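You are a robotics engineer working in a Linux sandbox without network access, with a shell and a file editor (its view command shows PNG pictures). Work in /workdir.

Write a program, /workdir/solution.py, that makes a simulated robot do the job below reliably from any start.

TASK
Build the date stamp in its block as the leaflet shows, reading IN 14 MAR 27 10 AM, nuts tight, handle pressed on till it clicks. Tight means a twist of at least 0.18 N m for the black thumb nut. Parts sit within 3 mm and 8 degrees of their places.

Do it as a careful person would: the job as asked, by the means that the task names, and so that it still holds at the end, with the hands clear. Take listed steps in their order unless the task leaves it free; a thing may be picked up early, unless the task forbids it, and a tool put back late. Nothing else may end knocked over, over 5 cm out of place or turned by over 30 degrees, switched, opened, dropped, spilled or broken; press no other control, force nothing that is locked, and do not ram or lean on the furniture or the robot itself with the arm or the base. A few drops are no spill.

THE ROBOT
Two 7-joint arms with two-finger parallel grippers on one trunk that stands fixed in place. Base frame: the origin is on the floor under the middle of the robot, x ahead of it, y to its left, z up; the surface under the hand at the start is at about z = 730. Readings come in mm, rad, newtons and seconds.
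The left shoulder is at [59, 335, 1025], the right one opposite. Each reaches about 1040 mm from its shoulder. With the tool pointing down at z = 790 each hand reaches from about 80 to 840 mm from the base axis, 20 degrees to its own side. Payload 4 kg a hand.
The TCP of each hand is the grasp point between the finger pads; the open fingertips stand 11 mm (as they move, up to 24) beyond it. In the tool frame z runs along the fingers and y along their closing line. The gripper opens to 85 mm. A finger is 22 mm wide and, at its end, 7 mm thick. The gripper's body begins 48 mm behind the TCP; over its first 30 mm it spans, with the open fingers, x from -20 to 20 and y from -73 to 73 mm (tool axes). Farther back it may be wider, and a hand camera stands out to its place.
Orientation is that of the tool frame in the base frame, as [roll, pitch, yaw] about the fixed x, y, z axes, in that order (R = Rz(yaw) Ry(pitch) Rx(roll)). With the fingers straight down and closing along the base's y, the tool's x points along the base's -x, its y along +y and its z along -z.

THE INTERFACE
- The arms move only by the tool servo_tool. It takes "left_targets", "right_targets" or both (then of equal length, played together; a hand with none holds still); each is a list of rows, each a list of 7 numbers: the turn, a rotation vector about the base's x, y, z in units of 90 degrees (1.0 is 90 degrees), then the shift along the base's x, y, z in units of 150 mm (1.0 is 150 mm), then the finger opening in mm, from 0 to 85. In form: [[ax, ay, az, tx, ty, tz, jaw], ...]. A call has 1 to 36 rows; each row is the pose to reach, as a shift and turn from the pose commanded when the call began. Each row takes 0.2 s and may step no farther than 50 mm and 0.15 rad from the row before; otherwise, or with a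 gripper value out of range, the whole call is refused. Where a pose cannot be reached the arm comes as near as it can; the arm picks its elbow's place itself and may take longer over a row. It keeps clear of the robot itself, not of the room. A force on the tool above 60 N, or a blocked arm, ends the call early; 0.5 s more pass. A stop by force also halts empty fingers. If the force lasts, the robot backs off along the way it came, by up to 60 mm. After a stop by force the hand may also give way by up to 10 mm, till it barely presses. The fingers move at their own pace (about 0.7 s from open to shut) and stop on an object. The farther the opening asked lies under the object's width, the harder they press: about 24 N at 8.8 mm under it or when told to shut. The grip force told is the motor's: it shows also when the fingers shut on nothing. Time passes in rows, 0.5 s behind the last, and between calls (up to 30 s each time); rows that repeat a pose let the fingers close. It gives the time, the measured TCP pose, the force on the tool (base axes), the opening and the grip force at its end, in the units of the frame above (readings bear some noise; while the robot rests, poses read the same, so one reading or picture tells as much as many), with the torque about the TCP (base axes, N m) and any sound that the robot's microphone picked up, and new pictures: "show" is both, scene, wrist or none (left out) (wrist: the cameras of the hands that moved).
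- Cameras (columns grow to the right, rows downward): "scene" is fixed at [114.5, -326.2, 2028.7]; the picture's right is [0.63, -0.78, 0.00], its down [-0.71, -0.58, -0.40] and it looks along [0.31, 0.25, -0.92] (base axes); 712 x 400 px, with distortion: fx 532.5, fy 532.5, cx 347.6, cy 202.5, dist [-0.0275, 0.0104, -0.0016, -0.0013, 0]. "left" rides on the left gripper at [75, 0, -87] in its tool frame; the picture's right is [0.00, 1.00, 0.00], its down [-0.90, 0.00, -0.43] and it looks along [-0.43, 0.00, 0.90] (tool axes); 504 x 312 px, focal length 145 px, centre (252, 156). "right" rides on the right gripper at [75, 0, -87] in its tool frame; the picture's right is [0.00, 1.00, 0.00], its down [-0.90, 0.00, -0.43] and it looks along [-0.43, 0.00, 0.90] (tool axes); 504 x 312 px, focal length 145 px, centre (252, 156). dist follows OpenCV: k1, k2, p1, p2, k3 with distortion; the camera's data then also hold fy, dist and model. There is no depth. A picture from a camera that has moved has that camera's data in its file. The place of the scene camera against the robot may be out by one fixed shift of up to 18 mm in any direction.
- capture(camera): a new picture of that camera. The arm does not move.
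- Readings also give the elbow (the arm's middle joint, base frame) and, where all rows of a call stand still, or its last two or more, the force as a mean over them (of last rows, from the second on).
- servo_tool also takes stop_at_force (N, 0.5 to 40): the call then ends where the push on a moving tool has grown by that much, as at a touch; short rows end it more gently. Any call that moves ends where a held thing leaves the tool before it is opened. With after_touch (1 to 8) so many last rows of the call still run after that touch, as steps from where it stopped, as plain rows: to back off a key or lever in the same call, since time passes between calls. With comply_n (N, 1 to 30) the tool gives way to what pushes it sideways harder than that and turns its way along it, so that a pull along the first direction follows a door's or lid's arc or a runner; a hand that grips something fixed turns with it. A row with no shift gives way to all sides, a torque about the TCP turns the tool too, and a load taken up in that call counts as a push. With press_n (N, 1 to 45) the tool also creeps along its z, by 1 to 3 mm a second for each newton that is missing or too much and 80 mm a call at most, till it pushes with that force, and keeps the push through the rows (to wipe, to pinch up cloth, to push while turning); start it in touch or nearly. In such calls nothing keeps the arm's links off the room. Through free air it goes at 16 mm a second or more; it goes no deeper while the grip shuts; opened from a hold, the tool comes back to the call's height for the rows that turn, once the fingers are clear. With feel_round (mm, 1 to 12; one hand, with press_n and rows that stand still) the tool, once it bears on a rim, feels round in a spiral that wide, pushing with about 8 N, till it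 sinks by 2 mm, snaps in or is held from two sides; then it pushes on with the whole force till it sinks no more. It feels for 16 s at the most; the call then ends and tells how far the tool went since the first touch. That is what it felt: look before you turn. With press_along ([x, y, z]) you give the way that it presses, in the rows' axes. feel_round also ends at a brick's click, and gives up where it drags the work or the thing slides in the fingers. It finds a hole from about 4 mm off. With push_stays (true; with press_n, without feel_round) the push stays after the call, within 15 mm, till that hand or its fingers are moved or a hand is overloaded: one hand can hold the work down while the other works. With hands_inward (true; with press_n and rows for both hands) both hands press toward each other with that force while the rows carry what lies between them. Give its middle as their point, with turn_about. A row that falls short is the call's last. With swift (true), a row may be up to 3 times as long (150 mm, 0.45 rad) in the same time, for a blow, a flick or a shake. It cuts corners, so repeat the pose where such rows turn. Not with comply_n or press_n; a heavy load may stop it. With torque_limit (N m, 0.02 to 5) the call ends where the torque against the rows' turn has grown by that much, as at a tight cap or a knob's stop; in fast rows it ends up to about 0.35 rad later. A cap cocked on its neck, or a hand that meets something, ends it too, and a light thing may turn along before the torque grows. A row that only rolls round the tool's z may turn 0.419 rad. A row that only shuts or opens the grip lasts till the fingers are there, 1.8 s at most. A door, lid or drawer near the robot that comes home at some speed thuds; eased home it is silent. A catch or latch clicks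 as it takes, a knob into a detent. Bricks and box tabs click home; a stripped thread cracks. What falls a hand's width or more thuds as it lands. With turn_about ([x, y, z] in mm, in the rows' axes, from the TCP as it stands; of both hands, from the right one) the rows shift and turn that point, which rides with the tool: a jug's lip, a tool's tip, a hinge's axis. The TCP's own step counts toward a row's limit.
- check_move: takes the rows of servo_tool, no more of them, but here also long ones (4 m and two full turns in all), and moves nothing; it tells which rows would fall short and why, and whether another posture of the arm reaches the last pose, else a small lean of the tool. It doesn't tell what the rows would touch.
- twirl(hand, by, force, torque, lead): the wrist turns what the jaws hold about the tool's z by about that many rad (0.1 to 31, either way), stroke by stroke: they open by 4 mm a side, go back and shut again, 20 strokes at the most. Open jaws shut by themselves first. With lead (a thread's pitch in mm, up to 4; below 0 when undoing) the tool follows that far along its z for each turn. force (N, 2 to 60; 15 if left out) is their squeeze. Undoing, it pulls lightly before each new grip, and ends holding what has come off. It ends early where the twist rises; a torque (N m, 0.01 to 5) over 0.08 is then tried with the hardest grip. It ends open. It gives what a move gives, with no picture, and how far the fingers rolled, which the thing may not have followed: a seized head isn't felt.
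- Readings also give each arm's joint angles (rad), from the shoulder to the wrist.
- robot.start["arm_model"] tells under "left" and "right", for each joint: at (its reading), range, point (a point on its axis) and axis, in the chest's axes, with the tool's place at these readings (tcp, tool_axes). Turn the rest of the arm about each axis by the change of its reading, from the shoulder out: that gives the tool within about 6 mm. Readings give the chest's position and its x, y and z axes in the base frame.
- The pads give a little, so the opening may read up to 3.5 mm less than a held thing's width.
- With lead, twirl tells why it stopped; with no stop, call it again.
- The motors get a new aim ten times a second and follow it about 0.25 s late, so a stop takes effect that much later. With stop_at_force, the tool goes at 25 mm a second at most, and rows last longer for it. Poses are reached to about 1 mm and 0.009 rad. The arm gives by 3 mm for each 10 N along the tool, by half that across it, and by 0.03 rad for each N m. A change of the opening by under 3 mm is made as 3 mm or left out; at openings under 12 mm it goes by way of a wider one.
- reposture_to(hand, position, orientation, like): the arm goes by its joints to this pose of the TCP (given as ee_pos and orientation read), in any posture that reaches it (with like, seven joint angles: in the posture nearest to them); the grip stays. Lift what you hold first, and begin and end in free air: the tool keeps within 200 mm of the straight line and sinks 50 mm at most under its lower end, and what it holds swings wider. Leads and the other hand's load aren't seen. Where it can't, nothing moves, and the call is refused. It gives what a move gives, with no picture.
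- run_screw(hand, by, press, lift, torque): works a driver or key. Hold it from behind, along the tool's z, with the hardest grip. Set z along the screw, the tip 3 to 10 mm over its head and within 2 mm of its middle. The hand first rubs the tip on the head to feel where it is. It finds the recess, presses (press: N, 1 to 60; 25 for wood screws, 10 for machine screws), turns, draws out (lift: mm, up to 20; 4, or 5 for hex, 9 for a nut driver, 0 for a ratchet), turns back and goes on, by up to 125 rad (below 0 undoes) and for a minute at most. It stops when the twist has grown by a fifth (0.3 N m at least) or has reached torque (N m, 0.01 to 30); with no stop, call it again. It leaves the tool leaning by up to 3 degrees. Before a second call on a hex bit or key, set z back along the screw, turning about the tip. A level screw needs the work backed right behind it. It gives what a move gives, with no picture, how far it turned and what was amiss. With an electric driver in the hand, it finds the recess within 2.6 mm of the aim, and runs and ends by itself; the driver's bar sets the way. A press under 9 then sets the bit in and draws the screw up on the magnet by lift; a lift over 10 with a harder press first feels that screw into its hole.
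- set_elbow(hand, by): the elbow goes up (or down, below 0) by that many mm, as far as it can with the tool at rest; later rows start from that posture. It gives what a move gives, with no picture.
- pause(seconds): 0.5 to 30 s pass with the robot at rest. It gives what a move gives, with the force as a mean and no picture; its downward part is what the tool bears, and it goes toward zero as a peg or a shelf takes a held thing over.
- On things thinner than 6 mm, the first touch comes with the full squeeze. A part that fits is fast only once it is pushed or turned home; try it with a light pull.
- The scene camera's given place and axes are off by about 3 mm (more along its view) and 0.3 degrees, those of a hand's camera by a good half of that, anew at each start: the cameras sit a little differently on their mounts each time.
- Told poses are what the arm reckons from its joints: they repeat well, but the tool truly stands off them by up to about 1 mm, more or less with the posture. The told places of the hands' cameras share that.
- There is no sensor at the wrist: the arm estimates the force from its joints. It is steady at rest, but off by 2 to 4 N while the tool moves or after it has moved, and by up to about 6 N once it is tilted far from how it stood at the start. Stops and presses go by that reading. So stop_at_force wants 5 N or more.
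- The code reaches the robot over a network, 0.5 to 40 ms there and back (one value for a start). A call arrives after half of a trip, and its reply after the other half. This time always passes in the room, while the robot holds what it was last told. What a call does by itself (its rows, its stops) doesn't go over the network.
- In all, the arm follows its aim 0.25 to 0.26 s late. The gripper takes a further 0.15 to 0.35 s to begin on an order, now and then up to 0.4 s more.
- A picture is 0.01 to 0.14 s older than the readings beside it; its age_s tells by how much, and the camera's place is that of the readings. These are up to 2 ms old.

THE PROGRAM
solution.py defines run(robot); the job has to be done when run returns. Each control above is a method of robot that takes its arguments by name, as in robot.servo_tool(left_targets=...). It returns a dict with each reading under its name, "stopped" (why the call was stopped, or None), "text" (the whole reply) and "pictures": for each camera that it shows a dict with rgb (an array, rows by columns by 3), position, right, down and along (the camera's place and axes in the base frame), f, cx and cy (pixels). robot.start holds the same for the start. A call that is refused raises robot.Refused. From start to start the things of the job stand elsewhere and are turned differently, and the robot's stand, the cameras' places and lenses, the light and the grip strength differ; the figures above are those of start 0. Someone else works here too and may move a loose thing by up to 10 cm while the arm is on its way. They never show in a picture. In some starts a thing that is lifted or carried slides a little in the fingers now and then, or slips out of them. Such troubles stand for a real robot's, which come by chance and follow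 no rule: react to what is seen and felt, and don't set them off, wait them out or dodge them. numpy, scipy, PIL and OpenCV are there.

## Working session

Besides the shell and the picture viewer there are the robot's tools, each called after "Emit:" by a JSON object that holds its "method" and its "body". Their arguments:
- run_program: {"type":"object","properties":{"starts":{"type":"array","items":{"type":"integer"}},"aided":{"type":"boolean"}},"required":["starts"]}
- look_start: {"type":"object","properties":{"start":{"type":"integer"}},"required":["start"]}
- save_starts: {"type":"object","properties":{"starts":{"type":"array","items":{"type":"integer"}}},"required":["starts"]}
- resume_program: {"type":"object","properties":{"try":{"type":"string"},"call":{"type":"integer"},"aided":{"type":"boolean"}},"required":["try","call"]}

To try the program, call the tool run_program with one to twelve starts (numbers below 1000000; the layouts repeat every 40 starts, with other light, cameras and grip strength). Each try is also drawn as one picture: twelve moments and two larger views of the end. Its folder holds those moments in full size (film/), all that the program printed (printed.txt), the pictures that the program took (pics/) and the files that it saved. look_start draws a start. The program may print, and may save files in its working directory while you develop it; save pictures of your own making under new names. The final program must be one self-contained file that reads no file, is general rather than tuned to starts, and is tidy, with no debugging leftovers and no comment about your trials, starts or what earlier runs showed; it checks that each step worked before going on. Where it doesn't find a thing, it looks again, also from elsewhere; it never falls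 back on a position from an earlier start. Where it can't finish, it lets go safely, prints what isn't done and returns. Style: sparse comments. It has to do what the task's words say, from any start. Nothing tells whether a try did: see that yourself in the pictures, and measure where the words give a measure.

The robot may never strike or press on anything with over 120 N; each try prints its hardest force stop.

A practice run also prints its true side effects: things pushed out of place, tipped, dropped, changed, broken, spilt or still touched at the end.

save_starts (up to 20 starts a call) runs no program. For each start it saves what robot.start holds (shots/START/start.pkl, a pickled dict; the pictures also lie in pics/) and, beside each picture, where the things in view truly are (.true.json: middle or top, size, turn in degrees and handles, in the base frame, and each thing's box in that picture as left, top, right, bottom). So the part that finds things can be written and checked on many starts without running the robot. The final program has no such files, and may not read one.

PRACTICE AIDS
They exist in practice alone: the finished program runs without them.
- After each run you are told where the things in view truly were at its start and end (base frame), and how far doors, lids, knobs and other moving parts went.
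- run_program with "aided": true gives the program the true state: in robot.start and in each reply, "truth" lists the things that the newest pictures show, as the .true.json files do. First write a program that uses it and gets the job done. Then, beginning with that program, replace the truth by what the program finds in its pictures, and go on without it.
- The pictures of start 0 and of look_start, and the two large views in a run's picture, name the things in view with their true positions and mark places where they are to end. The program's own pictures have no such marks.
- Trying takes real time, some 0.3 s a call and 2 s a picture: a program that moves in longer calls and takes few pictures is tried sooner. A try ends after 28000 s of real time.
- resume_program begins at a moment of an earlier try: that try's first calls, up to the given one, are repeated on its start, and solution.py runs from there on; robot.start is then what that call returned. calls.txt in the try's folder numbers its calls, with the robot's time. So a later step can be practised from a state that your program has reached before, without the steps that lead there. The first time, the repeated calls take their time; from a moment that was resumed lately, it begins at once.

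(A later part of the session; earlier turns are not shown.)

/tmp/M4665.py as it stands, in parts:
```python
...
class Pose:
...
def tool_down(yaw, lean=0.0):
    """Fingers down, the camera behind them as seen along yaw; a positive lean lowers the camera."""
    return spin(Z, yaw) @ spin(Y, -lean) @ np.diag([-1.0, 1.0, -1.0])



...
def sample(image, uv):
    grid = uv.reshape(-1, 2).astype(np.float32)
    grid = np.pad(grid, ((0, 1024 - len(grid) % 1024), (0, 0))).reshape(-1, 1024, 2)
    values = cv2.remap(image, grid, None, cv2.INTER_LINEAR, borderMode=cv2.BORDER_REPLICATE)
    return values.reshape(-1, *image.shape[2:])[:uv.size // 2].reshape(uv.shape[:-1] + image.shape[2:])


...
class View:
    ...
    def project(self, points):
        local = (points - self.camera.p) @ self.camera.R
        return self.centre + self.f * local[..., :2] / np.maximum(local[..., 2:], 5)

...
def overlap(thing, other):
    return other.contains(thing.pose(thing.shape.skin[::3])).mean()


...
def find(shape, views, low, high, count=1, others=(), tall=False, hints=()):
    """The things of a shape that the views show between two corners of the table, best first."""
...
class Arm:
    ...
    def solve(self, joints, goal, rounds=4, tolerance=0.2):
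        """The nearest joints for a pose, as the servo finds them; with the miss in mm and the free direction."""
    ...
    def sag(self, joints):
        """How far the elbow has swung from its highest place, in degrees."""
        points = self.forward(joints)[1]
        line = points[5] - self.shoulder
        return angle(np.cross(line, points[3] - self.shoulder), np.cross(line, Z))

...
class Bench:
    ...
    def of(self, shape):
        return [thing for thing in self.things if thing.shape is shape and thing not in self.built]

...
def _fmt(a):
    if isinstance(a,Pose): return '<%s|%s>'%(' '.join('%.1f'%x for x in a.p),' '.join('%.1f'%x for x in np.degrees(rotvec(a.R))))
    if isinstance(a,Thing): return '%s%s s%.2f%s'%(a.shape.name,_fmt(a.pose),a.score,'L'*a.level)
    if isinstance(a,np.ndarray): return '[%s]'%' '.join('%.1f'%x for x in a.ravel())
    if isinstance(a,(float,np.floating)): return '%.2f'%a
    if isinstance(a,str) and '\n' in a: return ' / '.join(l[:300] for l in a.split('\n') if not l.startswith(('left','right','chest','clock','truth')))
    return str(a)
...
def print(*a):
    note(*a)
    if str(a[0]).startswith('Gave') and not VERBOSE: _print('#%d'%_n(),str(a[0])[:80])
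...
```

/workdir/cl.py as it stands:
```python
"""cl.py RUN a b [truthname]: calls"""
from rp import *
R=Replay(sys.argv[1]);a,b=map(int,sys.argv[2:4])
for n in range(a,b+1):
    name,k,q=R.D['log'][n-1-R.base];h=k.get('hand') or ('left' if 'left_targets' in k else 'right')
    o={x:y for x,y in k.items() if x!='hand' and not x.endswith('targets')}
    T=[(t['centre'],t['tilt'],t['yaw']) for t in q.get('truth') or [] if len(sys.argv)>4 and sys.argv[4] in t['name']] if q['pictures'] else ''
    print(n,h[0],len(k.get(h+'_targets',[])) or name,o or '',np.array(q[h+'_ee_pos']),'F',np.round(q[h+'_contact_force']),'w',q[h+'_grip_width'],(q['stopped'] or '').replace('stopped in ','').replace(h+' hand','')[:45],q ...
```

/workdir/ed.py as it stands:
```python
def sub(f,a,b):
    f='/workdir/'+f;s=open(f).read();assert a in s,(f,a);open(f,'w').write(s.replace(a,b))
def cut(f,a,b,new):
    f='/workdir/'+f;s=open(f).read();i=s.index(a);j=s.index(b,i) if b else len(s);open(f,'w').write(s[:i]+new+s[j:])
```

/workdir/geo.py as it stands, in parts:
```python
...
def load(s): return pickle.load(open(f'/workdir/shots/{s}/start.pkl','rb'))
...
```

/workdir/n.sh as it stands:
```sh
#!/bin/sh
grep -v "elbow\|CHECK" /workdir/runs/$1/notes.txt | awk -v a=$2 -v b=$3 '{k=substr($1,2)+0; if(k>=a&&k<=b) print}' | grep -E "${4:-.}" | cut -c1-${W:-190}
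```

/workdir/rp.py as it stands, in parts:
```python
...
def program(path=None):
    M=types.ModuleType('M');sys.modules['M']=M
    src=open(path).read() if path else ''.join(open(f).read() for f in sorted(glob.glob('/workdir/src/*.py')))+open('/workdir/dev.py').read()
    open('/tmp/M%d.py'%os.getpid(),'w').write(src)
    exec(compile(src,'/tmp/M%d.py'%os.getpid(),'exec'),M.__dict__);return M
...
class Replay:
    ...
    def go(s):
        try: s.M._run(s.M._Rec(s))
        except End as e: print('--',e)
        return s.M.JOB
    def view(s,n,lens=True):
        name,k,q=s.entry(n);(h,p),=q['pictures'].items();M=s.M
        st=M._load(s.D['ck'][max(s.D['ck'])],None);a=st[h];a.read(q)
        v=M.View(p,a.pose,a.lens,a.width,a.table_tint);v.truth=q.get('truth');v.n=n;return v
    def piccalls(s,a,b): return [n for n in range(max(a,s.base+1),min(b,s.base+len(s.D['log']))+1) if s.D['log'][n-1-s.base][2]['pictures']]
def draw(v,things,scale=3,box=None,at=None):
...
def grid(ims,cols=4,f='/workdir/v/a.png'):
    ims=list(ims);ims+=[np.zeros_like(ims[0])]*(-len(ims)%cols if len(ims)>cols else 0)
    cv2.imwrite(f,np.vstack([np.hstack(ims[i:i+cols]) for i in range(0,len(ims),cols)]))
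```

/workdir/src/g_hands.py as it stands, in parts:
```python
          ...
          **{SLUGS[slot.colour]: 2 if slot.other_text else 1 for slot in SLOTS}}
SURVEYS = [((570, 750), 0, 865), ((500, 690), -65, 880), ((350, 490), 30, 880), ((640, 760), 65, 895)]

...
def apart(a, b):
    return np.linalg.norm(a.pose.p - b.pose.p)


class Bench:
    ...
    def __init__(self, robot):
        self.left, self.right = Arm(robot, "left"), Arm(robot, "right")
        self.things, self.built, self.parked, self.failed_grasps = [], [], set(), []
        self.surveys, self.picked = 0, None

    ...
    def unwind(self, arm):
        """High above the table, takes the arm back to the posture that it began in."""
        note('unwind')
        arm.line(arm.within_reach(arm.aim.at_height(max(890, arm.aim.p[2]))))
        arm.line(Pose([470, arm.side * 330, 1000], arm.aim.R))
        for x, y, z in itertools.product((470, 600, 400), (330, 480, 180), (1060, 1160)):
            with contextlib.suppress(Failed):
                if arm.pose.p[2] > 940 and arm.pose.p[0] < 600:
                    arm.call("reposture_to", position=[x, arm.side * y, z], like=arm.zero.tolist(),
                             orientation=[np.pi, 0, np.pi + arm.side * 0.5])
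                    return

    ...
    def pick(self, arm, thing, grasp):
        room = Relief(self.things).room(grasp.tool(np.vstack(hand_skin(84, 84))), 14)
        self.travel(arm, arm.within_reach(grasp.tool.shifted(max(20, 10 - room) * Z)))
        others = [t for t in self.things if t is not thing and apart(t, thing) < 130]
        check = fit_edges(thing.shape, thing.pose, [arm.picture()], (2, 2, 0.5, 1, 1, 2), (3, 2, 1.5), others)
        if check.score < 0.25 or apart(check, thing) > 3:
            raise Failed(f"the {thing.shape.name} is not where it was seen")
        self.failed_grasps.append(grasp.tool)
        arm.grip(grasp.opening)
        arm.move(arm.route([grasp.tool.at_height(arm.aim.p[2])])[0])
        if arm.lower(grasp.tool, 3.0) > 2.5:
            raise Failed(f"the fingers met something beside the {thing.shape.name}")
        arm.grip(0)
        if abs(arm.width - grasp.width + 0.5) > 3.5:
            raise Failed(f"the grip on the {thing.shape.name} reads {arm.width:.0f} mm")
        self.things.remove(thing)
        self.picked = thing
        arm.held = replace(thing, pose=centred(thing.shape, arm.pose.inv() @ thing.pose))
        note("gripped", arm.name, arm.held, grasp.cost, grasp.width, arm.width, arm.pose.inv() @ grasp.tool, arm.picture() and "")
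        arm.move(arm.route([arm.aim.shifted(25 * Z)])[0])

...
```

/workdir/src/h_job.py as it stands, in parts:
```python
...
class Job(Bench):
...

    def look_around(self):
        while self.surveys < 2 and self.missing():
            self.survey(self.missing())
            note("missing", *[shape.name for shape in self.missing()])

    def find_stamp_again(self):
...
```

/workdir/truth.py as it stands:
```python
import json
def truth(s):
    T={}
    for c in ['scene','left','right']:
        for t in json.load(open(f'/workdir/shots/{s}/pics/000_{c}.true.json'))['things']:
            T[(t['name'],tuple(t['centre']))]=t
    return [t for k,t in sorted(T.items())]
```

```bash
cd /workdir; export OMP_NUM_THREADS=1; W=200 ./n.sh 026_start21 36 225; python cl.py 026_start21 56 62 head; python cl.py 026_start21 143 148;  python cl.py 026_start21 211 224
```

```text
#36 missing
#36 Done: a look at the table.
#40 examined right block<633.6 -177.5 740.0|-0.0 0.0 -103.8> s0.52L -> block<633.3 -177.6 740.0|-0.0 0.0 -103.9> s0.48L
#40 Done: the block.
#51 examined right head<625.7 -450.0 746.5|0.0 0.0 -84.8> s0.74L -> head<625.4 -450.4 746.4|0.0 -0.0 -84.6> s0.73L
#58 gripped right head<0.4 -0.0 24.0|0.0 -179.9 -0.0> s0.73L 1.95 34.00 34.00 <0.3 0.3 -0.1|0.1 0.1 0.0> 
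#60 Trying again: the head slipped out of the fingers.
#81 examined right head<395.4 -321.5 738.8|-0.0 -0.0 -61.3> s0.67L -> head<395.6 -321.8 738.6|-0.0 -0.0 -61.3> s0.59L
#90 gripped right head<0.2 -0.0 20.1|0.0 180.0 -0.0> s0.59L 0.00 34.00 34.00 <0.2 -0.2 -0.0|-0.1 -0.0 -0.2> 
#91 unwind
#109 examined right head<395.6 -321.8 738.6|-0.0 -0.0 -61.3> s1.00L -> head<396.2 -322.3 738.8|-0.0 -0.0 -61.5> s0.56L
#120 gripped right head<12.0 0.0 19.9|-0.0 -179.8 -0.0> s0.56L 4.00 34.00 34.00 <-0.1 0.0 -0.1|0.2 0.2 -0.2> 
#133 examined right head<390.0 -200.0 738.3|-0.1 0.2 60.0> s1.00L -> head<389.5 -200.1 738.7|0.0 0.0 60.1> s0.63L
#140 gripped right head<-0.5 -0.0 20.2|-0.0 179.8 0.0> s0.63L 0.00 34.00 34.00 <-0.5 0.5 -0.0|0.1 -0.2 0.2> 
#141 unwind
#144 unwind
#147 Trying again: the right arm has no way to get there.
#147 unwind
#150 unwind
#166 examined right head<389.5 -200.1 738.7|0.0 0.0 60.1> s1.00L -> head<389.8 -200.7 738.0|0.0 -0.0 59.8> s0.61L
#175 gripped right head<-0.4 0.0 21.5|-0.0 179.9 0.0> s0.61L 0 34.00 34.00 <-0.3 -0.5 -0.2|0.2 -0.1 0.1> 
#179 hover head <-1.6 -0.1 21.8|-0.0 179.5 -0.0> <-0.4 0.0 21.5|-0.0 179.9 0.0> 0.75 <0.1 -0.3 -0.0|-0.0 -0.0 0.1> 0.66
#185 lowered [0.0 0.2 0.4] [0.2 1.1 2.1]
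#192 confirm head <-0.1 0.0 0.1|-0.7 0.5 0.3> 0.83 True 0 0
#192 head <-0.1 0.1 -0.0|-0.0 0.0 0.1> 0.81
#192 Done: the head.
#203 examined left red slug<651.3 149.0 746.0|0.0 -0.0 88.5> s0.69L -> red slug<651.2 148.9 746.0|0.0 -0.0 87.5> s0.80L
#210 gripped left red slug<-0.1 0.0 29.2|-127.3 -127.3 0.0> s0.80L 0.00 12.00 12.00 <-0.1 -0.5 0.1|-0.1 0.0 0.1> 
#216 unwind
#219 Trying again: the right arm cannot look there.
#221 unwind
#224 Trying again: the right arm cannot look there.
56 r 7 {'stop_at_force': 6} [ 625.2 -450.8  770.3] F [-0.  1.  1.] w 47.2   
57 r 1  [ 625.2 -450.8  770.4] F [-1.  1.  2.] w 34.0   
58 r 1 {'show': 'wrist'} [ 625.2 -450.8  770.4] F [-1.  1.  1.] w 34.0   [([625.0, -450.0, 763.0], 0, -85.0)]
59 r 1  [ 624.6 -450.2  795.1] F [ 1.  1. -3.] w 34.0   
60 r 9  [ 388.4 -319.7  777.3] F [-1.  1.  1.] w 0.0 row 9 (): the held thing left the tool; the c  
61 r 1  [ 388.  -319.3  792.4] F [-0.  0.  1.] w 0.0   
62 r 2  [ 380.1 -296.   852.2] F [0. 0. 0.] w 85.3   
143 r 5  [ 470.4 -330.5 1000.2] F [ 2.  1. -5.] w 34.0   
144 r reposture_to {'position': [470, -330, 1060], 'like': [2.12703, -0.70389, 1.34111, 1.62577, 0.68679, 1.67499, 2.3733], 'orientation': [3.141592653589793, 0, 2.641592653589793]} [ 470.3 -329.9 1059.6] F [ 0.  1. -3.] w 34.0   
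145 r 1  [ 470.3 -330.  1059.6] F [ 0.  1. -3.] w 34.0   
146 r 2  [ 469.9 -329.3 1000.4] F [ 3.  1. -3.] w 34.0   
147 r reposture_to {'position': [470, -330, 1060], 'like': [2.12703, -0.70389, 1.34111, 1.62577, 0.68679, 1.67499, 2.3733], 'orientation': [3.141592653589793, 0, 2.641592653589793]} [ 470.  -330.1 1060.4] F [-0.  1. -4.] w 34.0   
148 r 1  [ 470.  -330.1 1060.1] F [-0.  1. -4.] w 34.0   
211 l 1  [651.  148.3 800.4] F [ 0.  0. -2.] w 12.0   
212 l 21  [429.3  79.9 789. ] F [ 0. -0.  1.] w 12.0   
213 l 12 {'stop_at_force': 6} [429.8  80.1 775.2] F [-0. -1.  2.] w 12.0 row 12 (): the force on the tool changed by a  
214 l 3 {'stop_at_force': 6} [429.8  80.  775.2] F [ 0. -1.  1.] w 12.0 row 3 (): the force on the tool changed by as  
215 l 1  [429.7  80.1 775.2] F [ 0. -1.  0.] w 30.0   
216 l 1  [430.   79.5 810.9] F [ 1. -1. -4.] w 30.0   
217 r 1  [ 369.9 -480.1  949.5] F [2. 1. 1.] w 85.3   
218 r 5  [ 470.  -330.1  999.7] F [ 1. -0.  0.] w 85.3   
219 r reposture_to {'position': [470, -330, 1060], 'like': [2.12703, -0.70389, 1.34111, 1.62577, 0.68679, 1.67499, 2.3733], 'orientation': [3.141592653589793, 0, 2.641592653589793]} [ 469.9 -330.3 1060.3] F [1. 1. 0.] w 85.3   
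220 l 1  [429.8  79.8 809.9] F [-0. -1. -3.] w 37.9   
221 l 1  [430.   80.4 834.5] F [ 1. -1. -1.] w 37.9   
222 r 1  [ 469.9 -330.  1060.2] F [ 1.  1. -0.] w 85.3   
223 r 2  [ 470.3 -328.8  999.6] F [2. 0. 2.] w 85.3   
224 r reposture_to {'position': [470, -330, 1060], 'like': [2.12703, -0.70389, 1.34111, 1.62577, 0.68679, 1.67499, 2.3733], 'orientation': [3.141592653589793, 0, 2.641592653589793]} [ 470.1 -330.2 1060.3] F [1. 0. 0.] w 85.3   
```

```bash
cd /workdir; export OMP_NUM_THREADS=1; cat > t_a.py <<'E'
from rp import *
M=program()
for s in range(40):
    st=pickle.load(open('shots/%d/start.pkl'%s,'rb'))
    class Rb: start=st;Refused=Exception
    o=''
    for h in ('left','right'):
        a=M.Arm(Rb,h);o+=' | %s %s sag %3d'%(np.degrees(a.joints).round().astype(int),a.pose.p.round().astype(int),a.sag(a.joints))
    print(s,o)
E
python t_a.py
```

```text
0  | [-16  28 -44  91  21  69 148] [493 227 975] sag  22 | [ -8  18 -44  85  13  82 143] [ 430 -164 1072] sag  16
1  | [-16  38 -62  82  34  80 133] [512 182 998] sag  39 | [-33  32 -73  81  30  89 142] [ 480 -256 1072] sag  40
2  | [ -4  28 -36  77  16  80 149] [ 512  182 1038] sag  19 | [-31  34 -73  83  32  87 139] [ 484 -248 1057] sag  41
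3  | [ -8  29 -42  80  19  79 146] [ 510  187 1025] sag  23 | [-13  30 -50  78  23  82 144] [ 506 -197 1041] sag  27
4  | [-18  30 -54  81  24  81 144] [ 500  214 1040] sag  29 | [  2  21 -38  81  13  83 141] [ 442 -129 1072] sag  16
5  | [ -3  34 -42  80  23  74 140] [522 150 980] sag  25 | [-19  19 -57  88  16  81 141] [ 422 -182 1068] sag  21
6  | [ -6  14 -36  89   9  79 149] [ 422  183 1065] sag  11 | [-18  31 -53  84  25  78 143] [ 501 -212 1016] sag  29
7  | [-39  30 -71  93  29  78 144] [ 462  284 1020] sag  36 | [ -2  32 -40  75  21  80 142] [ 522 -149 1019] sag  24
8  | [-14  23 -39  85  14  77 154] [ 489  237 1036] sag  17 | [  7  19 -31  80  10  83 143] [ 442 -127 1077] sag  13
9  | [ -25   24   19   80   -8   77 -137] [ 441  612 1028] sag   8 | [-43  33 -82  86  32  89 142] [ 460 -289 1072] sag  44
10  | [-26  22 -51  83  17  83 155] [ 474  266 1072] sag  22 | [  0  33 -36  79  19  74 143] [ 523 -147  987] sag  21
11  | [ -9  25 -33  89  14  70 154] [493 227 994] sag  16 | [  6  22 -34  81  12  81 140] [ 446 -113 1059] sag  15
12  | [-41  30 -72  93  30  78 145] [ 460  290 1020] sag  36 | [  6  23 -35  83  13  78 138] [ 446 -110 1038] sag  16
13  | [ -6  27 -35  83  16  75 150] [ 506  198 1013] sag  18 | [  1  32 -37  74  18  81 144] [ 524 -145 1026] sag  21
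14  | [ -8  36 -50  82  28  74 137] [520 160 974] sag  30 | [-26  32 -67  80  30  87 141] [ 492 -232 1060] sag  38
15  | [ -4  30 -37  83  18  73 146] [514 177 989] sag  20 | [-26  27 -54  91  23  74 149] [ 479 -256 1007] sag  26
16  | [-17  22 -39  89  15  74 156] [ 481  254 1022] sag  17 | [-21  19 -60  86  17  84 141] [ 421 -184 1082] sag  22
17  | [-15  30 -49  85  23  75 144] [ 502  210 1002] sag  26 | [-25  27 -54  89  22  75 148] [ 482 -251 1015] sag  26
18  | [  4  30 -28  78  14  75 148] [ 520  155 1003] sag  16 | [-34  39 -64  83  36  80 150] [ 536 -325  991] sag  41
19  | [  3  15 -27  87   7  79 150] [ 428  168 1066] sag   9 | [-15  31 -52  82  24  79 142] [ 506 -198 1020] sag  29
20  | [ -3  23 -44  85  16  78 138] [ 441  133 1045] sag  19 | [-15  16 -49  87  13  82 145] [ 422 -185 1077] sag  16
21  | [ 14  21 -23  79   8  82 143] [ 447  108 1069] sag  10 | [122 -40  77  93  39  96 136] [ 432 -331 1077] sag  60
22  | [ -6  33 -43  83  23  73 141] [516 169 981] sag  25 | [-23  32 -64  79  28  86 141] [ 496 -222 1057] sag  35
23  | [-17  31 -52  86  25  75 142] [501 210 998] sag  28 | [-20  30 -55  85  25  78 143] [ 497 -220 1016] sag  29
24  | [ -3  19 -21  80   7  82 162] [ 486  243 1074] sag   8 | [-23  34 -60  90  30  73 139] [ 495 -226  980] sag  34
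25  | [ -8  28 -39  85  18  73 148] [ 505  200 1000] sag  20 | [-19  31 -54  85  25  77 143] [ 498 -217 1012] sag  29
26  | [ -1  30 -35  76  17  79 146] [ 518  164 1027] sag  20 | [-18  30 -56  78  25  85 144] [ 501 -211 1058] sag  30
27  | [ -5  28 -35  81  16  76 148] [ 511  185 1013] sag  19 | [-33  36 -57  85  31  76 153] [ 530 -326  984] sag  34
28  | [  6  34 -30  78  17  72 143] [528 127 973] sag  19 | [-50  35 -89  90  35  90 141] [ 443 -314 1065] sag  49
29  | [ 11  35 -28  70  16  79 142] [ 536   92 1000] sag  18 | [-36  36 -79  87  35  86 137] [ 476 -264 1042] sag  45
30  | [  2  13 -27  87   6  81 151] [ 424  177 1078] sag   8 | [  2  22 -39  82  14  80 139] [ 443 -122 1056] sag  17
31  | [  6  34 -32  76  18  74 142] [530 120 981] sag  20 | [-52  35 -91  90  35  90 141] [ 438 -322 1069] sag  50
32  | [  8  22 -32  83  12  78 140] [ 446  111 1044] sag  14 | [-37  39 -68  81  36  83 150] [ 531 -334 1010] sag  43
33  | [ -4  21 -45  84  15  81 139] [ 438  140 1059] sag  19 | [-34  33 -76  83  32  88 140] [ 477 -260 1064] sag  42
34  | [-22  36 -46  81  26  74 154] [555 292 974] sag  28 | [ -8  19 -44  88  13  78 142] [ 430 -162 1054] sag  16
35  | [ -2  29 -32  81  15  75 148] [ 514  178 1006] sag  17 | [-24  30 -63  80  27  85 143] [ 492 -230 1058] sag  34
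36  | [ 24  29 -18  82   9  71 137] [458  45 985] sag  10 | [  32   20   60   85  -17   85 -151] [ 470 -403 1081] sag  23
37  | [  0  17 -34  84   9  82 146] [ 432  160 1076] sag  12 | [ -8  30 -46  76  22  83 144] [ 514 -177 1044] sag  26
38  | [ 12  36 -29  68  17  80 141] [ 537   83 1002] sag  19 | [-46  37 -87  91  37  88 138] [ 453 -301 1047] sag  50
39  | [ 22  28 -20  83  10  70 137] [456  57 984] sag  11 | [  30   28   52   89  -23   74 -155] [ 514 -359  997] sag  25
```

```bash
cd /workdir; export OMP_NUM_THREADS=1; W=200 ./n.sh 026_start23 650 750; python cl.py 026_start23 660 735 handle | grep -v "set_elbow" | awk 'NR<16 || /w [0-6]/ || /thud/' | cut -c1-150; cat > t_a.py <<'E'
from rp import *
M=program();st=pickle.load(open('shots/0/start.pkl','rb'))
class Rb: start=st;Refused=Exception
for h in ('left','right'):
    a=M.Arm(Rb,h);g=M.Pose([470,a.side*330,1060],M.tool_down(a.side*28.6))
    print(np.degrees(a.solve(np.radians([0,20,0,85,0,75,150.]),g,30,.001)[0]))
R=Replay('026_start23',651,own=True,stop=735);R.M.VERBOSE=False;J=R.go();h=J.of(R.M.HANDLE)[0]
ns=R.piccalls(715,735);print(ns);grid([draw(R.view(n),[h],3,60) for n in ns[-5:]],5)
E
python t_a.py
```

```text
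#650 Done: tightening the right nut.
#658 examined right handle<530.8 -350.9 753.9|94.2 43.1 -103.2> s0.76 ->
#709 examined right handle<444.4 -185.0 745.9|-114.1 -12.2 126.8> s0.82 -> handle<444.4 -184.7 746.2|-104.0 -27.9 115.7> s0.69
#716 gripped right handle<-19.5 -0.0 11.9|117.0 31.0 105.1> s0.69 9.00 33.86 33.50 <-0.6 -0.1 0.7|0.1 0.1 -0.1> 
#732 examined right handle<390.0 -160.0 746.9|-80.7 47.1 46.7> s1.00L -> handle<388.3 -161.3 745.9|-76.0 44.0 48.2> s0.68
#735 Trying again: the handle is not where it was seen.
#745 examined right handle<388.3 -161.3 745.9|-76.0 44.0 48.2> s0.68 -> handle<388.4 -161.3 745.9|-76.2 43.4 47.3> s0.66
#748 Trying again: the handle is not where it was seen.
660 r 1 {'show': 'wrist'} [ 522.  -327.2  853.2] F [-2.  1.  1.] w 84.8   [([443.0, -185.0, 745.0], 84, -76.0)]
661 r 12  [ 553.9 -342.2  853.2] F [-0.  2.  2.] w 84.8   
662 r 1 {'show': 'wrist'} [ 553.7 -342.3  853.3] F [-1.  1.  2.] w 84.8   [([443.0, -185.0, 745.0], 84, -76.0)]
663 r 12  [ 539.4 -374.7  853.2] F [-1.  3.  1.] w 84.8   
664 r 1 {'show': 'wrist'} [ 539.4 -374.5  852.9] F [-1.  3.  1.] w 84.8   [([443.0, -185.0, 745.0], 84, -76.0)]
665 r 9  [ 511.7 -367.8  853. ] F [-1.  1.  1.] w 84.8   
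666 r 1 {'show': 'wrist'} [ 511.7 -367.8  852.7] F [-1.  1.  1.] w 84.8   [([443.0, -185.0, 745.0], 84, -76.0)]
667 r 19  [ 424.8 -436.3  913.2] F [-1.  2. -1.] w 84.8   
668 r 12  [ 369.6 -480.   951. ] F [-0.  1.  2.] w 84.8   
669 l 7  [499.2 274.7 879.9] F [ 2. -1. -2.] w 85.3   
670 l 1 {'show': 'wrist'} [499.3 274.7 880. ] F [ 2. -1. -2.] w 85.3   [([443.0, -185.0, 745.0], 84, -76.0)]
671 l 4  [499.  144.3 880.7] F [ 0. -0. -2.] w 85.3   
672 l 1 {'show': 'wrist'} [499.3 145.3 880.8] F [ 0. -1. -2.] w 85.3   [([443.0, -185.0, 745.0], 84, -76.0)]
673 l 4  [499.4  14.9 880.4] F [-0. -1. -2.] w 85.3   
674 l 1 {'show': 'wrist'} [499.   14.9 880.8] F [ 0. -1. -2.] w 85.3   [([443.0, -185.0, 745.0], 84, -76.0)]
712 r 1  [ 425.6 -184.1  777.9] F [-0.  2.  0.] w 46.8   
713 r 1  [ 425.6 -184.   777.9] F [-0.  2. -0.] w 46.8   
714 r 7 {'stop_at_force': 6} [ 425.  -184.8  757.7] F [-1.  1.  0.] w 46.8   
715 r 1  [ 424.9 -184.6  758.1] F [-2.  1.  1.] w 33.5   
716 r 1 {'show': 'wrist'} [ 424.9 -184.6  758.1] F [-1.  1.  1.] w 33.5   [([444.0, -185.0, 745.0], 84, -77.0)]
717 r 1  [ 424.6 -184.3  783.5] F [-0.  0. -2.] w 33.5   
718 r 19  [ 405.4 -159.1  778.1] F [-1.  1.  1.] w 33.5   
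719 r 15  [ 389.6 -138.7  772.5] F [-1.  1. -0.] w 33.5   
720 r 12 {'stop_at_force': 6} [ 389.8 -139.1  757.8] F [-1.  0.  2.] w 33.5 row 12 (): the force on the tool changed by a  
721 r 3 {'stop_at_force': 6} [ 389.7 -139.1  757.8] F [-1.  0.  3.] w 33.5 row 3 (): the force on the tool changed by as  
722 r 1  [ 389.7 -139.1  757.8] F [-1.  0.  2.] w 52.0   
723 r 1  [ 389.6 -135.4  792.7] F [-0.  2.  1.] w 52.0   
724 r 1  [ 389.6 -135.4  795.1] F [0. 2. 0.] w 52.0   
[ -0.48  14.05  -0.37  87.6    0.09  78.36 151.5 ]
[ -0.47  14.03  -0.37  87.61   0.1   78.36 151.49]
-- end of log
[716, 726, 728, 730, 732, 735]
```

View /workdir/v/a.png

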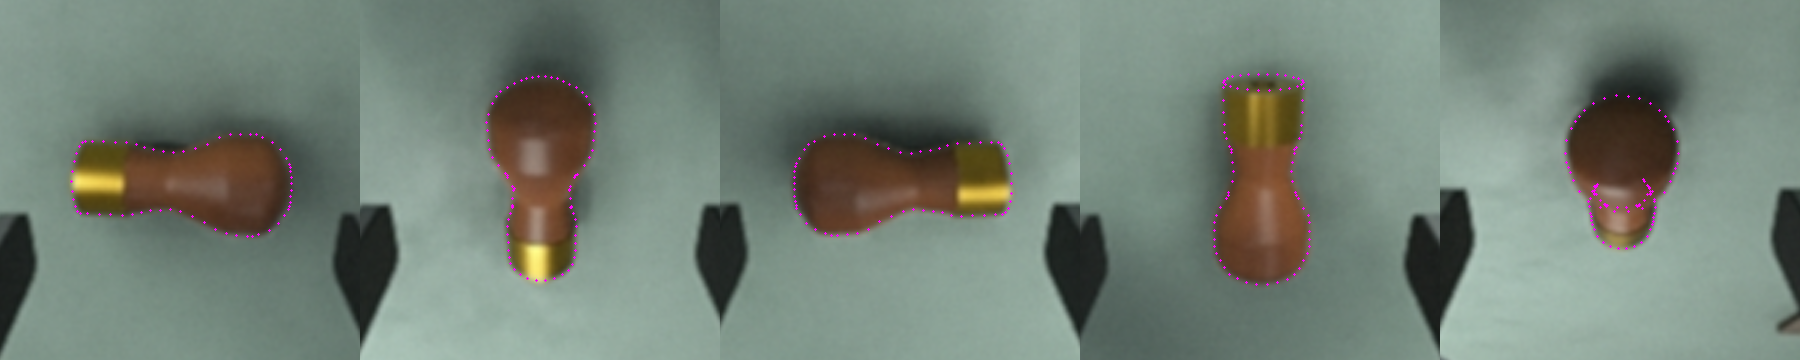

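```bash
cd /workdir; export OMP_NUM_THREADS=1; python - <<'E'
from ed import *
sub('src/g_hands.py','''        if check.score < 0.25 or apart(check, thing) > 3:
            raise Failed''','''        steady = self.doubted and apart(self.doubted, thing) < 3
        if not steady and (check.score < 0.25 or apart(check, thing) > 3):
            self.doubted = thing
            raise Failed''')
sub('src/g_hands.py','self.surveys, self.picked = 0, None','self.surveys, self.picked, self.doubted = 0, None, None')
sub('src/g_hands.py','like=arm.zero.tolist(),','like=PLAIN_POSTURE,')
sub('src/g_hands.py','takes the arm back to the posture that it began in.','takes the arm to its plain posture.')
sub('src/g_hands.py','SURVEYS = [','PLAIN_POSTURE = [0.0, 0.25, 0.0, 1.53, 0.0, 1.37, 2.64]\nSURVEYS = [')
sub('src/h_job.py','''    def look_around(self):
''','''    def look_around(self):
        for arm in (self.left, self.right):
            if arm.joints[1] < 0:
                self.unwind(arm)
''')
E
W=200 ./n.sh 026_start24 530 860; python cl.py 026_start24 548 640 nut | grep -v "set_elbow" | awk '/w [0-6]/ || /thud/ || /\(\[/' | cut -c1-190 | uniq -f 16 | head -60
```

```text
#536 confirm clamp bar <-0.1 0.6 -0.2|-1.3 -0.4 -0.1> 0.53 True 0 0
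#536 head <0.3 -0.2 -0.0|-0.0 0.0 -0.2> 0.55
#536 Done: the clamp bar.
#548 examined right nut<682.9 -368.6 744.2|0.0 -0.0 -15.1> s0.56L -> nut<682.4 -368.2 744.0|0.0 0.0 23.6> s0.56L
#559 gripped right nut<0.1 0.0 20.0|-0.4 -180.0 0.0> s0.56L 0 25.93 24.40 <0.1 0.6 0.2|-0.1 -0.0 -0.2> 
#561 Trying again: the nut slipped out of the fingers.
#616 examined right nut<503.4 -203.4 736.0|-0.0 -0.0 23.2> s0.53L -> nut<504.2 -203.4 740.1|-4.3 -36.9 11.4> s0.44
#623 gripped right nut<-0.2 -0.0 23.1|15.6 142.3 5.2> s0.44 2.12 26.00 26.00 <-0.2 -0.4 0.1|-0.1 0.1 -0.0> 
#626 Trying again: the nut slipped out of the fingers.
#647 examined right nut<422.4 -20.0 734.5|-0.0 -0.0 -2.4> s0.64L -> nut<422.5 -20.4 734.5|-0.0 -0.0 4.0> s0.43L
#654 gripped right nut<-0.0 0.0 20.5|0.3 -179.8 -0.0> s0.43L 0 25.93 26.00 <-0.1 0.2 -0.1|-0.2 0.2 0.2> 
#658 hover nut <0.3 -0.0 20.7|0.3 -177.8 -0.0> <-0.0 0.0 20.5|0.3 -179.8 -0.0> 0.22 <-0.2 -0.1 -0.0|0.0 -0.0 -0.1> 0.58
#664 lowered [-0.4 -0.2 -1.7] [0.5 -0.8 0.8]
#665 twirl [615.3 1.0 815.3] fingers rolled: 6.283 / strokes: 3 / stopped: the grip shut on nothing
#666 twirl [615.2 0.7 815.5] fingers rolled: 12.497 / strokes: 6
#682 confirm nut <0.1 -0.3 -0.9|-1.2 4.5 3.3> 0.35 True 0 0
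#682 head <-1.3 -0.5 0.0|-0.0 0.0 0.2> 0.53
#682 Done: the left nut.
#852 Gave up, as the nut was not found. Not done: the right nut, tightening the left nut, tightening the right nut, the handle.
548 r 1 {'show': 'wrist'} [ 682.8 -368.7  782.1] F [ 0.  1. -1.] w 85.2   [([505.0, -203.0, 740.0], 37, -140.0), ([683.0, -368.0, 744.0], 0, -84.0)]
554 r 1 {'show': 'wrist'} [ 682.5 -368.3  783.4] F [-1.  1. -1.] w 85.2   [([505.0, -203.0, 740.0], 37, -140.0), ([683.0, -368.0, 744.0], 0, -84.0)]
555 r 1  [ 682.5 -368.4  783.4] F [-1.  1. -1.] w 39.2   
559 r 1 {'show': 'wrist'} [ 682.7 -368.8  764. ] F [-1.  0.  2.] w 24.4   [([505.0, -203.0, 740.0], 37, -140.0), ([684.0, -368.0, 744.0], 0, -91.0)]
560 r 1  [ 682.3 -368.7  788.9] F [ 0. -0. -2.] w 24.4   
561 r 20  [ 639.3 -131.   819.7] F [ 0. -1. -1.] w 0.0 row 16 (): the held thing left the tool; the   
562 r 1  [ 639.2 -130.9  834.3] F [ 1. -0.  0.] w 0.0   
564 r 1 {'show': 'wrist'} [ 628.4 -153.3  851.7] F [-1.  1. -0.] w 85.2   [([505.0, -203.0, 740.0], 37, -140.0), ([645.0, -180.0, 744.0], 180, -45.0)]
570 r 1 {'show': 'wrist'} [ 631.1 -107.5  852.1] F [ 0.  0. -0.] w 85.2   [([505.0, -203.0, 740.0], 37, -140.0), ([645.0, -180.0, 744.0], 180, -45.0)]
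575 l 1 {'show': 'wrist'} [499.6 145.  880.2] F [-1. -1.  0.] w 85.2   [([505.0, -203.0, 740.0], 37, -140.0), ([645.0, -180.0, 744.0], 180, -45.0)]
579 l 1 {'show': 'wrist'} [ 498.9 -115.4  880.4] F [0. 0. 1.] w 85.2   [([505.0, -203.0, 740.0], 37, -140.0), ([645.0, -180.0, 744.0], 180, -45.0)]
581 l 1 {'show': 'wrist'} [634.7 -75.7 879.9] F [-0. -0. -1.] w 85.2   [([505.0, -203.0, 740.0], 37, -140.0), ([645.0, -180.0, 744.0], 180, -45.0)]
587 l 1 {'show': 'wrist'} [689.1 275.1 879.6] F [ 0. -1. -0.] w 85.2   [([505.0, -203.0, 740.0], 37, -140.0), ([645.0, -180.0, 744.0], 180, -45.0)]
590 r 1 {'show': 'wrist'} [ 500.5 -245.6  880.2] F [ 0. -1. -2.] w 85.2   [([505.0, -203.0, 740.0], 37, -140.0), ([645.0, -180.0, 744.0], 180, -45.0)]
596 r 1 {'show': 'wrist'} [ 500.  -635.4  879.8] F [-1. -0. -1.] w 85.2   [([505.0, -203.0, 740.0], 37, -140.0), ([645.0, -180.0, 744.0], 180, -45.0)]
600 r 1 {'show': 'wrist'} [ 690.6 -633.6  879. ] F [-1. -0. -1.] w 85.2   [([505.0, -203.0, 740.0], 37, -140.0), ([645.0, -180.0, 744.0], 180, -45.0)]
606 r 1 {'show': 'wrist'} [ 690.2 -243.8  879.1] F [-0. -1. -1.] w 85.2   [([505.0, -203.0, 740.0], 37, -140.0), ([645.0, -180.0, 744.0], 180, -45.0)]
608 r 1 {'show': 'wrist'} [ 504.4 -202.6  781.6] F [ 0.  0. -2.] w 85.2   [([505.0, -203.0, 740.0], 37, -140.0), ([645.0, -180.0, 744.0], 180, -45.0)]
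612 r 1 {'show': 'wrist'} [ 504.4 -202.3  781.7] F [-0.  1. -1.] w 85.2   [([505.0, -203.0, 740.0], 37, -140.0), ([645.0, -180.0, 744.0], 180, -45.0)]
619 r 1  [ 504.2 -203.3  783.2] F [-1.  0. -1.] w 39.2   
621 r 7 {'stop_at_force': 6} [ 504.1 -203.   763. ] F [-0.  1.  0.] w 39.2   
622 r 1  [ 504.  -203.   763.2] F [-0.  1.  0.] w 26.0   
623 r 1 {'show': 'wrist'} [ 504.  -203.   763.2] F [-0.  1. -0.] w 26.0   [([505.0, -202.0, 740.0], 38, -141.0), ([645.0, -180.0, 744.0], 180, -45.0)]
624 r 1  [ 503.9 -203.3  788. ] F [-0.  1. -2.] w 26.0   
626 r 17  [391.7 115.7 797.9] F [ 0.  0. -0.] w 0.0 row 16 (): the held thing left the tool; the   
627 r 1  [391.6 115.8 812.9] F [-1. -1. -1.] w 0.0   
```

```bash
cd /workdir; export OMP_NUM_THREADS=1; python cl.py 026_start24 653 672 nut | cut -c1-200; cat > t_a.py <<'E'
from rp import *
R=Replay('026_start24',683,own=True,stop=716);R.M.VERBOSE=False;J=R.go();M=R.M
for t in J.things:
    if not t.shape.slug: print(M._fmt(t))
ns=R.piccalls(562,571)+R.piccalls(604,607)[-1:];print(ns);grid([draw(R.view(n),[t for t in J.things if t.shape in(M.TRAY,)],3,60,at=[645,-180,744]) for n in ns[-5:]],5)
V=[R.view(n) for n in ns[:4]]
hid=[t for t in J.things if t.shape in (M.CASE,M.BLOCK,M.LEAFLET) or t in J.built]
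for t in M.find(M.NUT,V,np.array([490,-280]),np.array([790,20]),2,hid,True): print(M._fmt(t),[(o.shape.name,round(M.overlap(t,o),2)) for o in J.things if M.overlap(t,o)>0])
for v in V: print(M.sample(v.tones,v.project(np.array([[645+8,-180,750.],[645-8,-180,750],[645,-188,750]]))).ravel())
E
python t_a.py
```

```text
653 r 1  [422.4 -20.6 755. ] F [-1.  1. -1.] w 26.0   
654 r 1 {'show': 'wrist'} [422.4 -20.6 755. ] F [-0.  1. -0.] w 26.0   [([423.0, -20.0, 736.0], 180, -122.0), ([645.0, -180.0, 744.0], 180, -45.0)]
655 r 1  [422.5 -19.6 780.4] F [-1.  0. -1.] w 26.0   
656 r 21  [605.8  -0.1 826.3] F [-2. -0. -1.] w 26.0   
657 r 2  [615.5   0.8 826.2] F [-2.  1. -1.] w 26.0   
658 r 1 {'show': 'wrist'} [615.3   0.8 826.4] F [-2.  0. -1.] w 26.0   [([616.0, 2.0, 808.0], 180, 80.0), ([645.0, -180.0, 744.0], 180, -45.0)]
659 r 1  [615.8   0.8 822. ] F [-0. -1.  1.] w 26.0   
660 r 1  [615.2  -0.1 822.1] F [-0.  0.  0.] w 26.0   
661 r 1  [614.4   0.8 822.2] F [ 0.  0. -1.] w 26.0   
662 r 1  [616.1   0.9 822.4] F [ 0.  1. -0.] w 26.0   
663 r 1  [615.1  -0.  822.4] F [-0.  1. -0.] w 26.0   
664 r 10 {'stop_at_force': 6} [614.8   0.4 812.8] F [ 0. -1.  1.] w 26.0   
665 r twirl {'by': 12.5, 'force': 15, 'lead': 1.0} [615.3   1.  815.3] F [ 0.  0. -1.] w 12.8 the grip shut on nothing  
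666 r twirl {'by': 12.5, 'force': 15, 'lead': 1.0} [615.2   0.7 815.5] F [-0. -0. -1.] w 19.2   
667 r 1  [615.2   0.7 815.6] F [-0.  0. -1.] w 27.2   
668 r 1  [615.    0.8 839.6] F [-0. -0. -2.] w 27.2   
669 r 13  [615.3   0.5 829.1] F [-0.  1.  0.] w 85.2   
670 r 1 {'show': 'wrist'} [615.3   0.5 829.1] F [-1.  1. -0.] w 85.2   [([616.0, 2.0, 788.0], 180, 97.0), ([645.0, -180.0, 744.0], 180, -45.0)]
671 r 6  [615.9   0.2 828.7] F [-1. -0. -1.] w 85.2   
672 r set_elbow {'by': 45.57283524457807} [615.4   0.4 828.5] F [ 0. -1. -2.] w 85.2   
-- end of log
leaflet<772.0 -16.0 730.0|-26.1 23.1 -80.7> s1.00
type case<606.9 190.3 734.0|0.0 0.0 90.0> s0.63L
board<606.9 -270.1 734.0|0.0 0.0 -90.3> s0.49L
handle<615.6 -412.9 745.6|-115.3 4.7 131.1> s0.80
block<560.6 -25.5 740.0|-0.0 0.0 -154.4> s0.51L
head<560.6 -25.0 752.0|-0.0 0.0 -154.2> s1.00L
clamp bar<560.6 -25.0 778.0|-0.0 0.0 -154.2> s1.00L
nut<616.0 1.8 790.0|-0.0 0.0 -154.2> s1.00L
[564, 566, 568, 570, 606]
nut<644.7 -180.8 742.5|-0.0 0.0 22.2> s0.66L [('board', np.float64(0.28))]
nut<506.4 -203.4 744.0|0.0 0.0 8.2> s0.25L []
nut<507.8 -97.9 744.0|0.0 0.0 -5.7> s-0.72L [('block', np.float64(0.5))]
[ 0.11  0.08 -0.73  0.1   0.08 -1.01  0.06  0.13 -1.42]
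[ 0.12  0.09 -1.    0.1   0.1  -1.22  0.08  0.11 -1.05]
[ 0.07  0.13 -1.59  0.06  0.12 -1.25  0.06  0.11 -1.23]
[ 0.1   0.1  -0.99  0.07  0.11 -1.01  0.11  0.1  -0.96]
```

View /workdir/v/a.png

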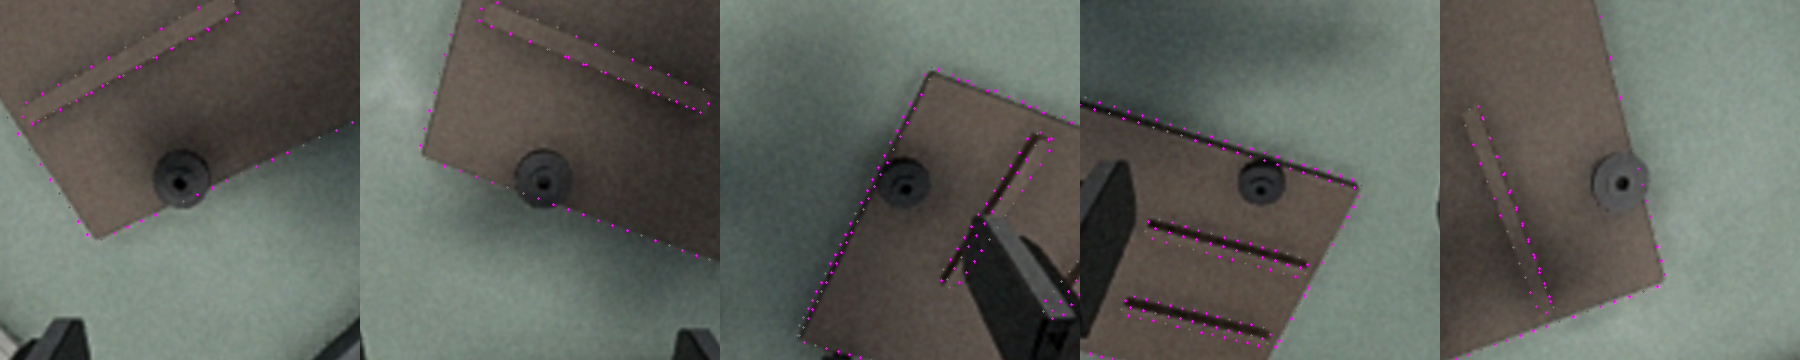

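```bash
cd /workdir; export OMP_NUM_THREADS=1; cat > t_a.py <<'E'
from rp import *
R=Replay('026_start24');M=R.M
def ims(a,b,p,Rm,k=8,box=28):
    return [draw(R.view(n),[],k,box,at=p) for n in R.piccalls(a,b)]
I=ims(640,647,[423,-20,736],0)[:4]+ims(608,616,[505,-203,740],0)[:4]+ims(669,682,[616,2,788],0)[:4]
I=[np.clip(255*(i/255.)**.6*1.2,0,255).astype(np.uint8) for i in I]
grid(I,4)
E
python t_a.py; python - <<'E'
from truth import truth
print(sorted(t['tilt'] for s in range(40) for t in truth(s) if 'nut' in t['name']))
E
ls v | head -40
```

```text
[0, 0, 0, 0, 0, 0, 0, 0, 0, 0, 0, 0, 0, 0, 0, 0, 0, 0, 0, 0, 0, 0, 0, 0, 0, 0, 0, 0, 0, 0, 0, 0, 0, 0, 0, 0, 0, 0, 0, 0, 0, 0, 0, 0, 0, 0, 0, 0, 0, 0, 0, 0, 0, 0, 0, 0, 0, 0, 19, 20, 20, 20, 20, 21, 38, 38, 38, 39, 39, 40, 41, 41, 41, 41, 42, 43, 45, 49, 50, 51]
a.png
b.png
e_14_clamp.png
e_1_clamp.png
e_22_nut.png
e_2_green.png
e_2_nut.png
e_3_blue.png
e_3_nut.png
e_3_yellow.png
e_5_head.png
e_5_nut.png
e_5_red.png
e_5_yellow.png
e_7_orange.png
s0.png
s1.png
```

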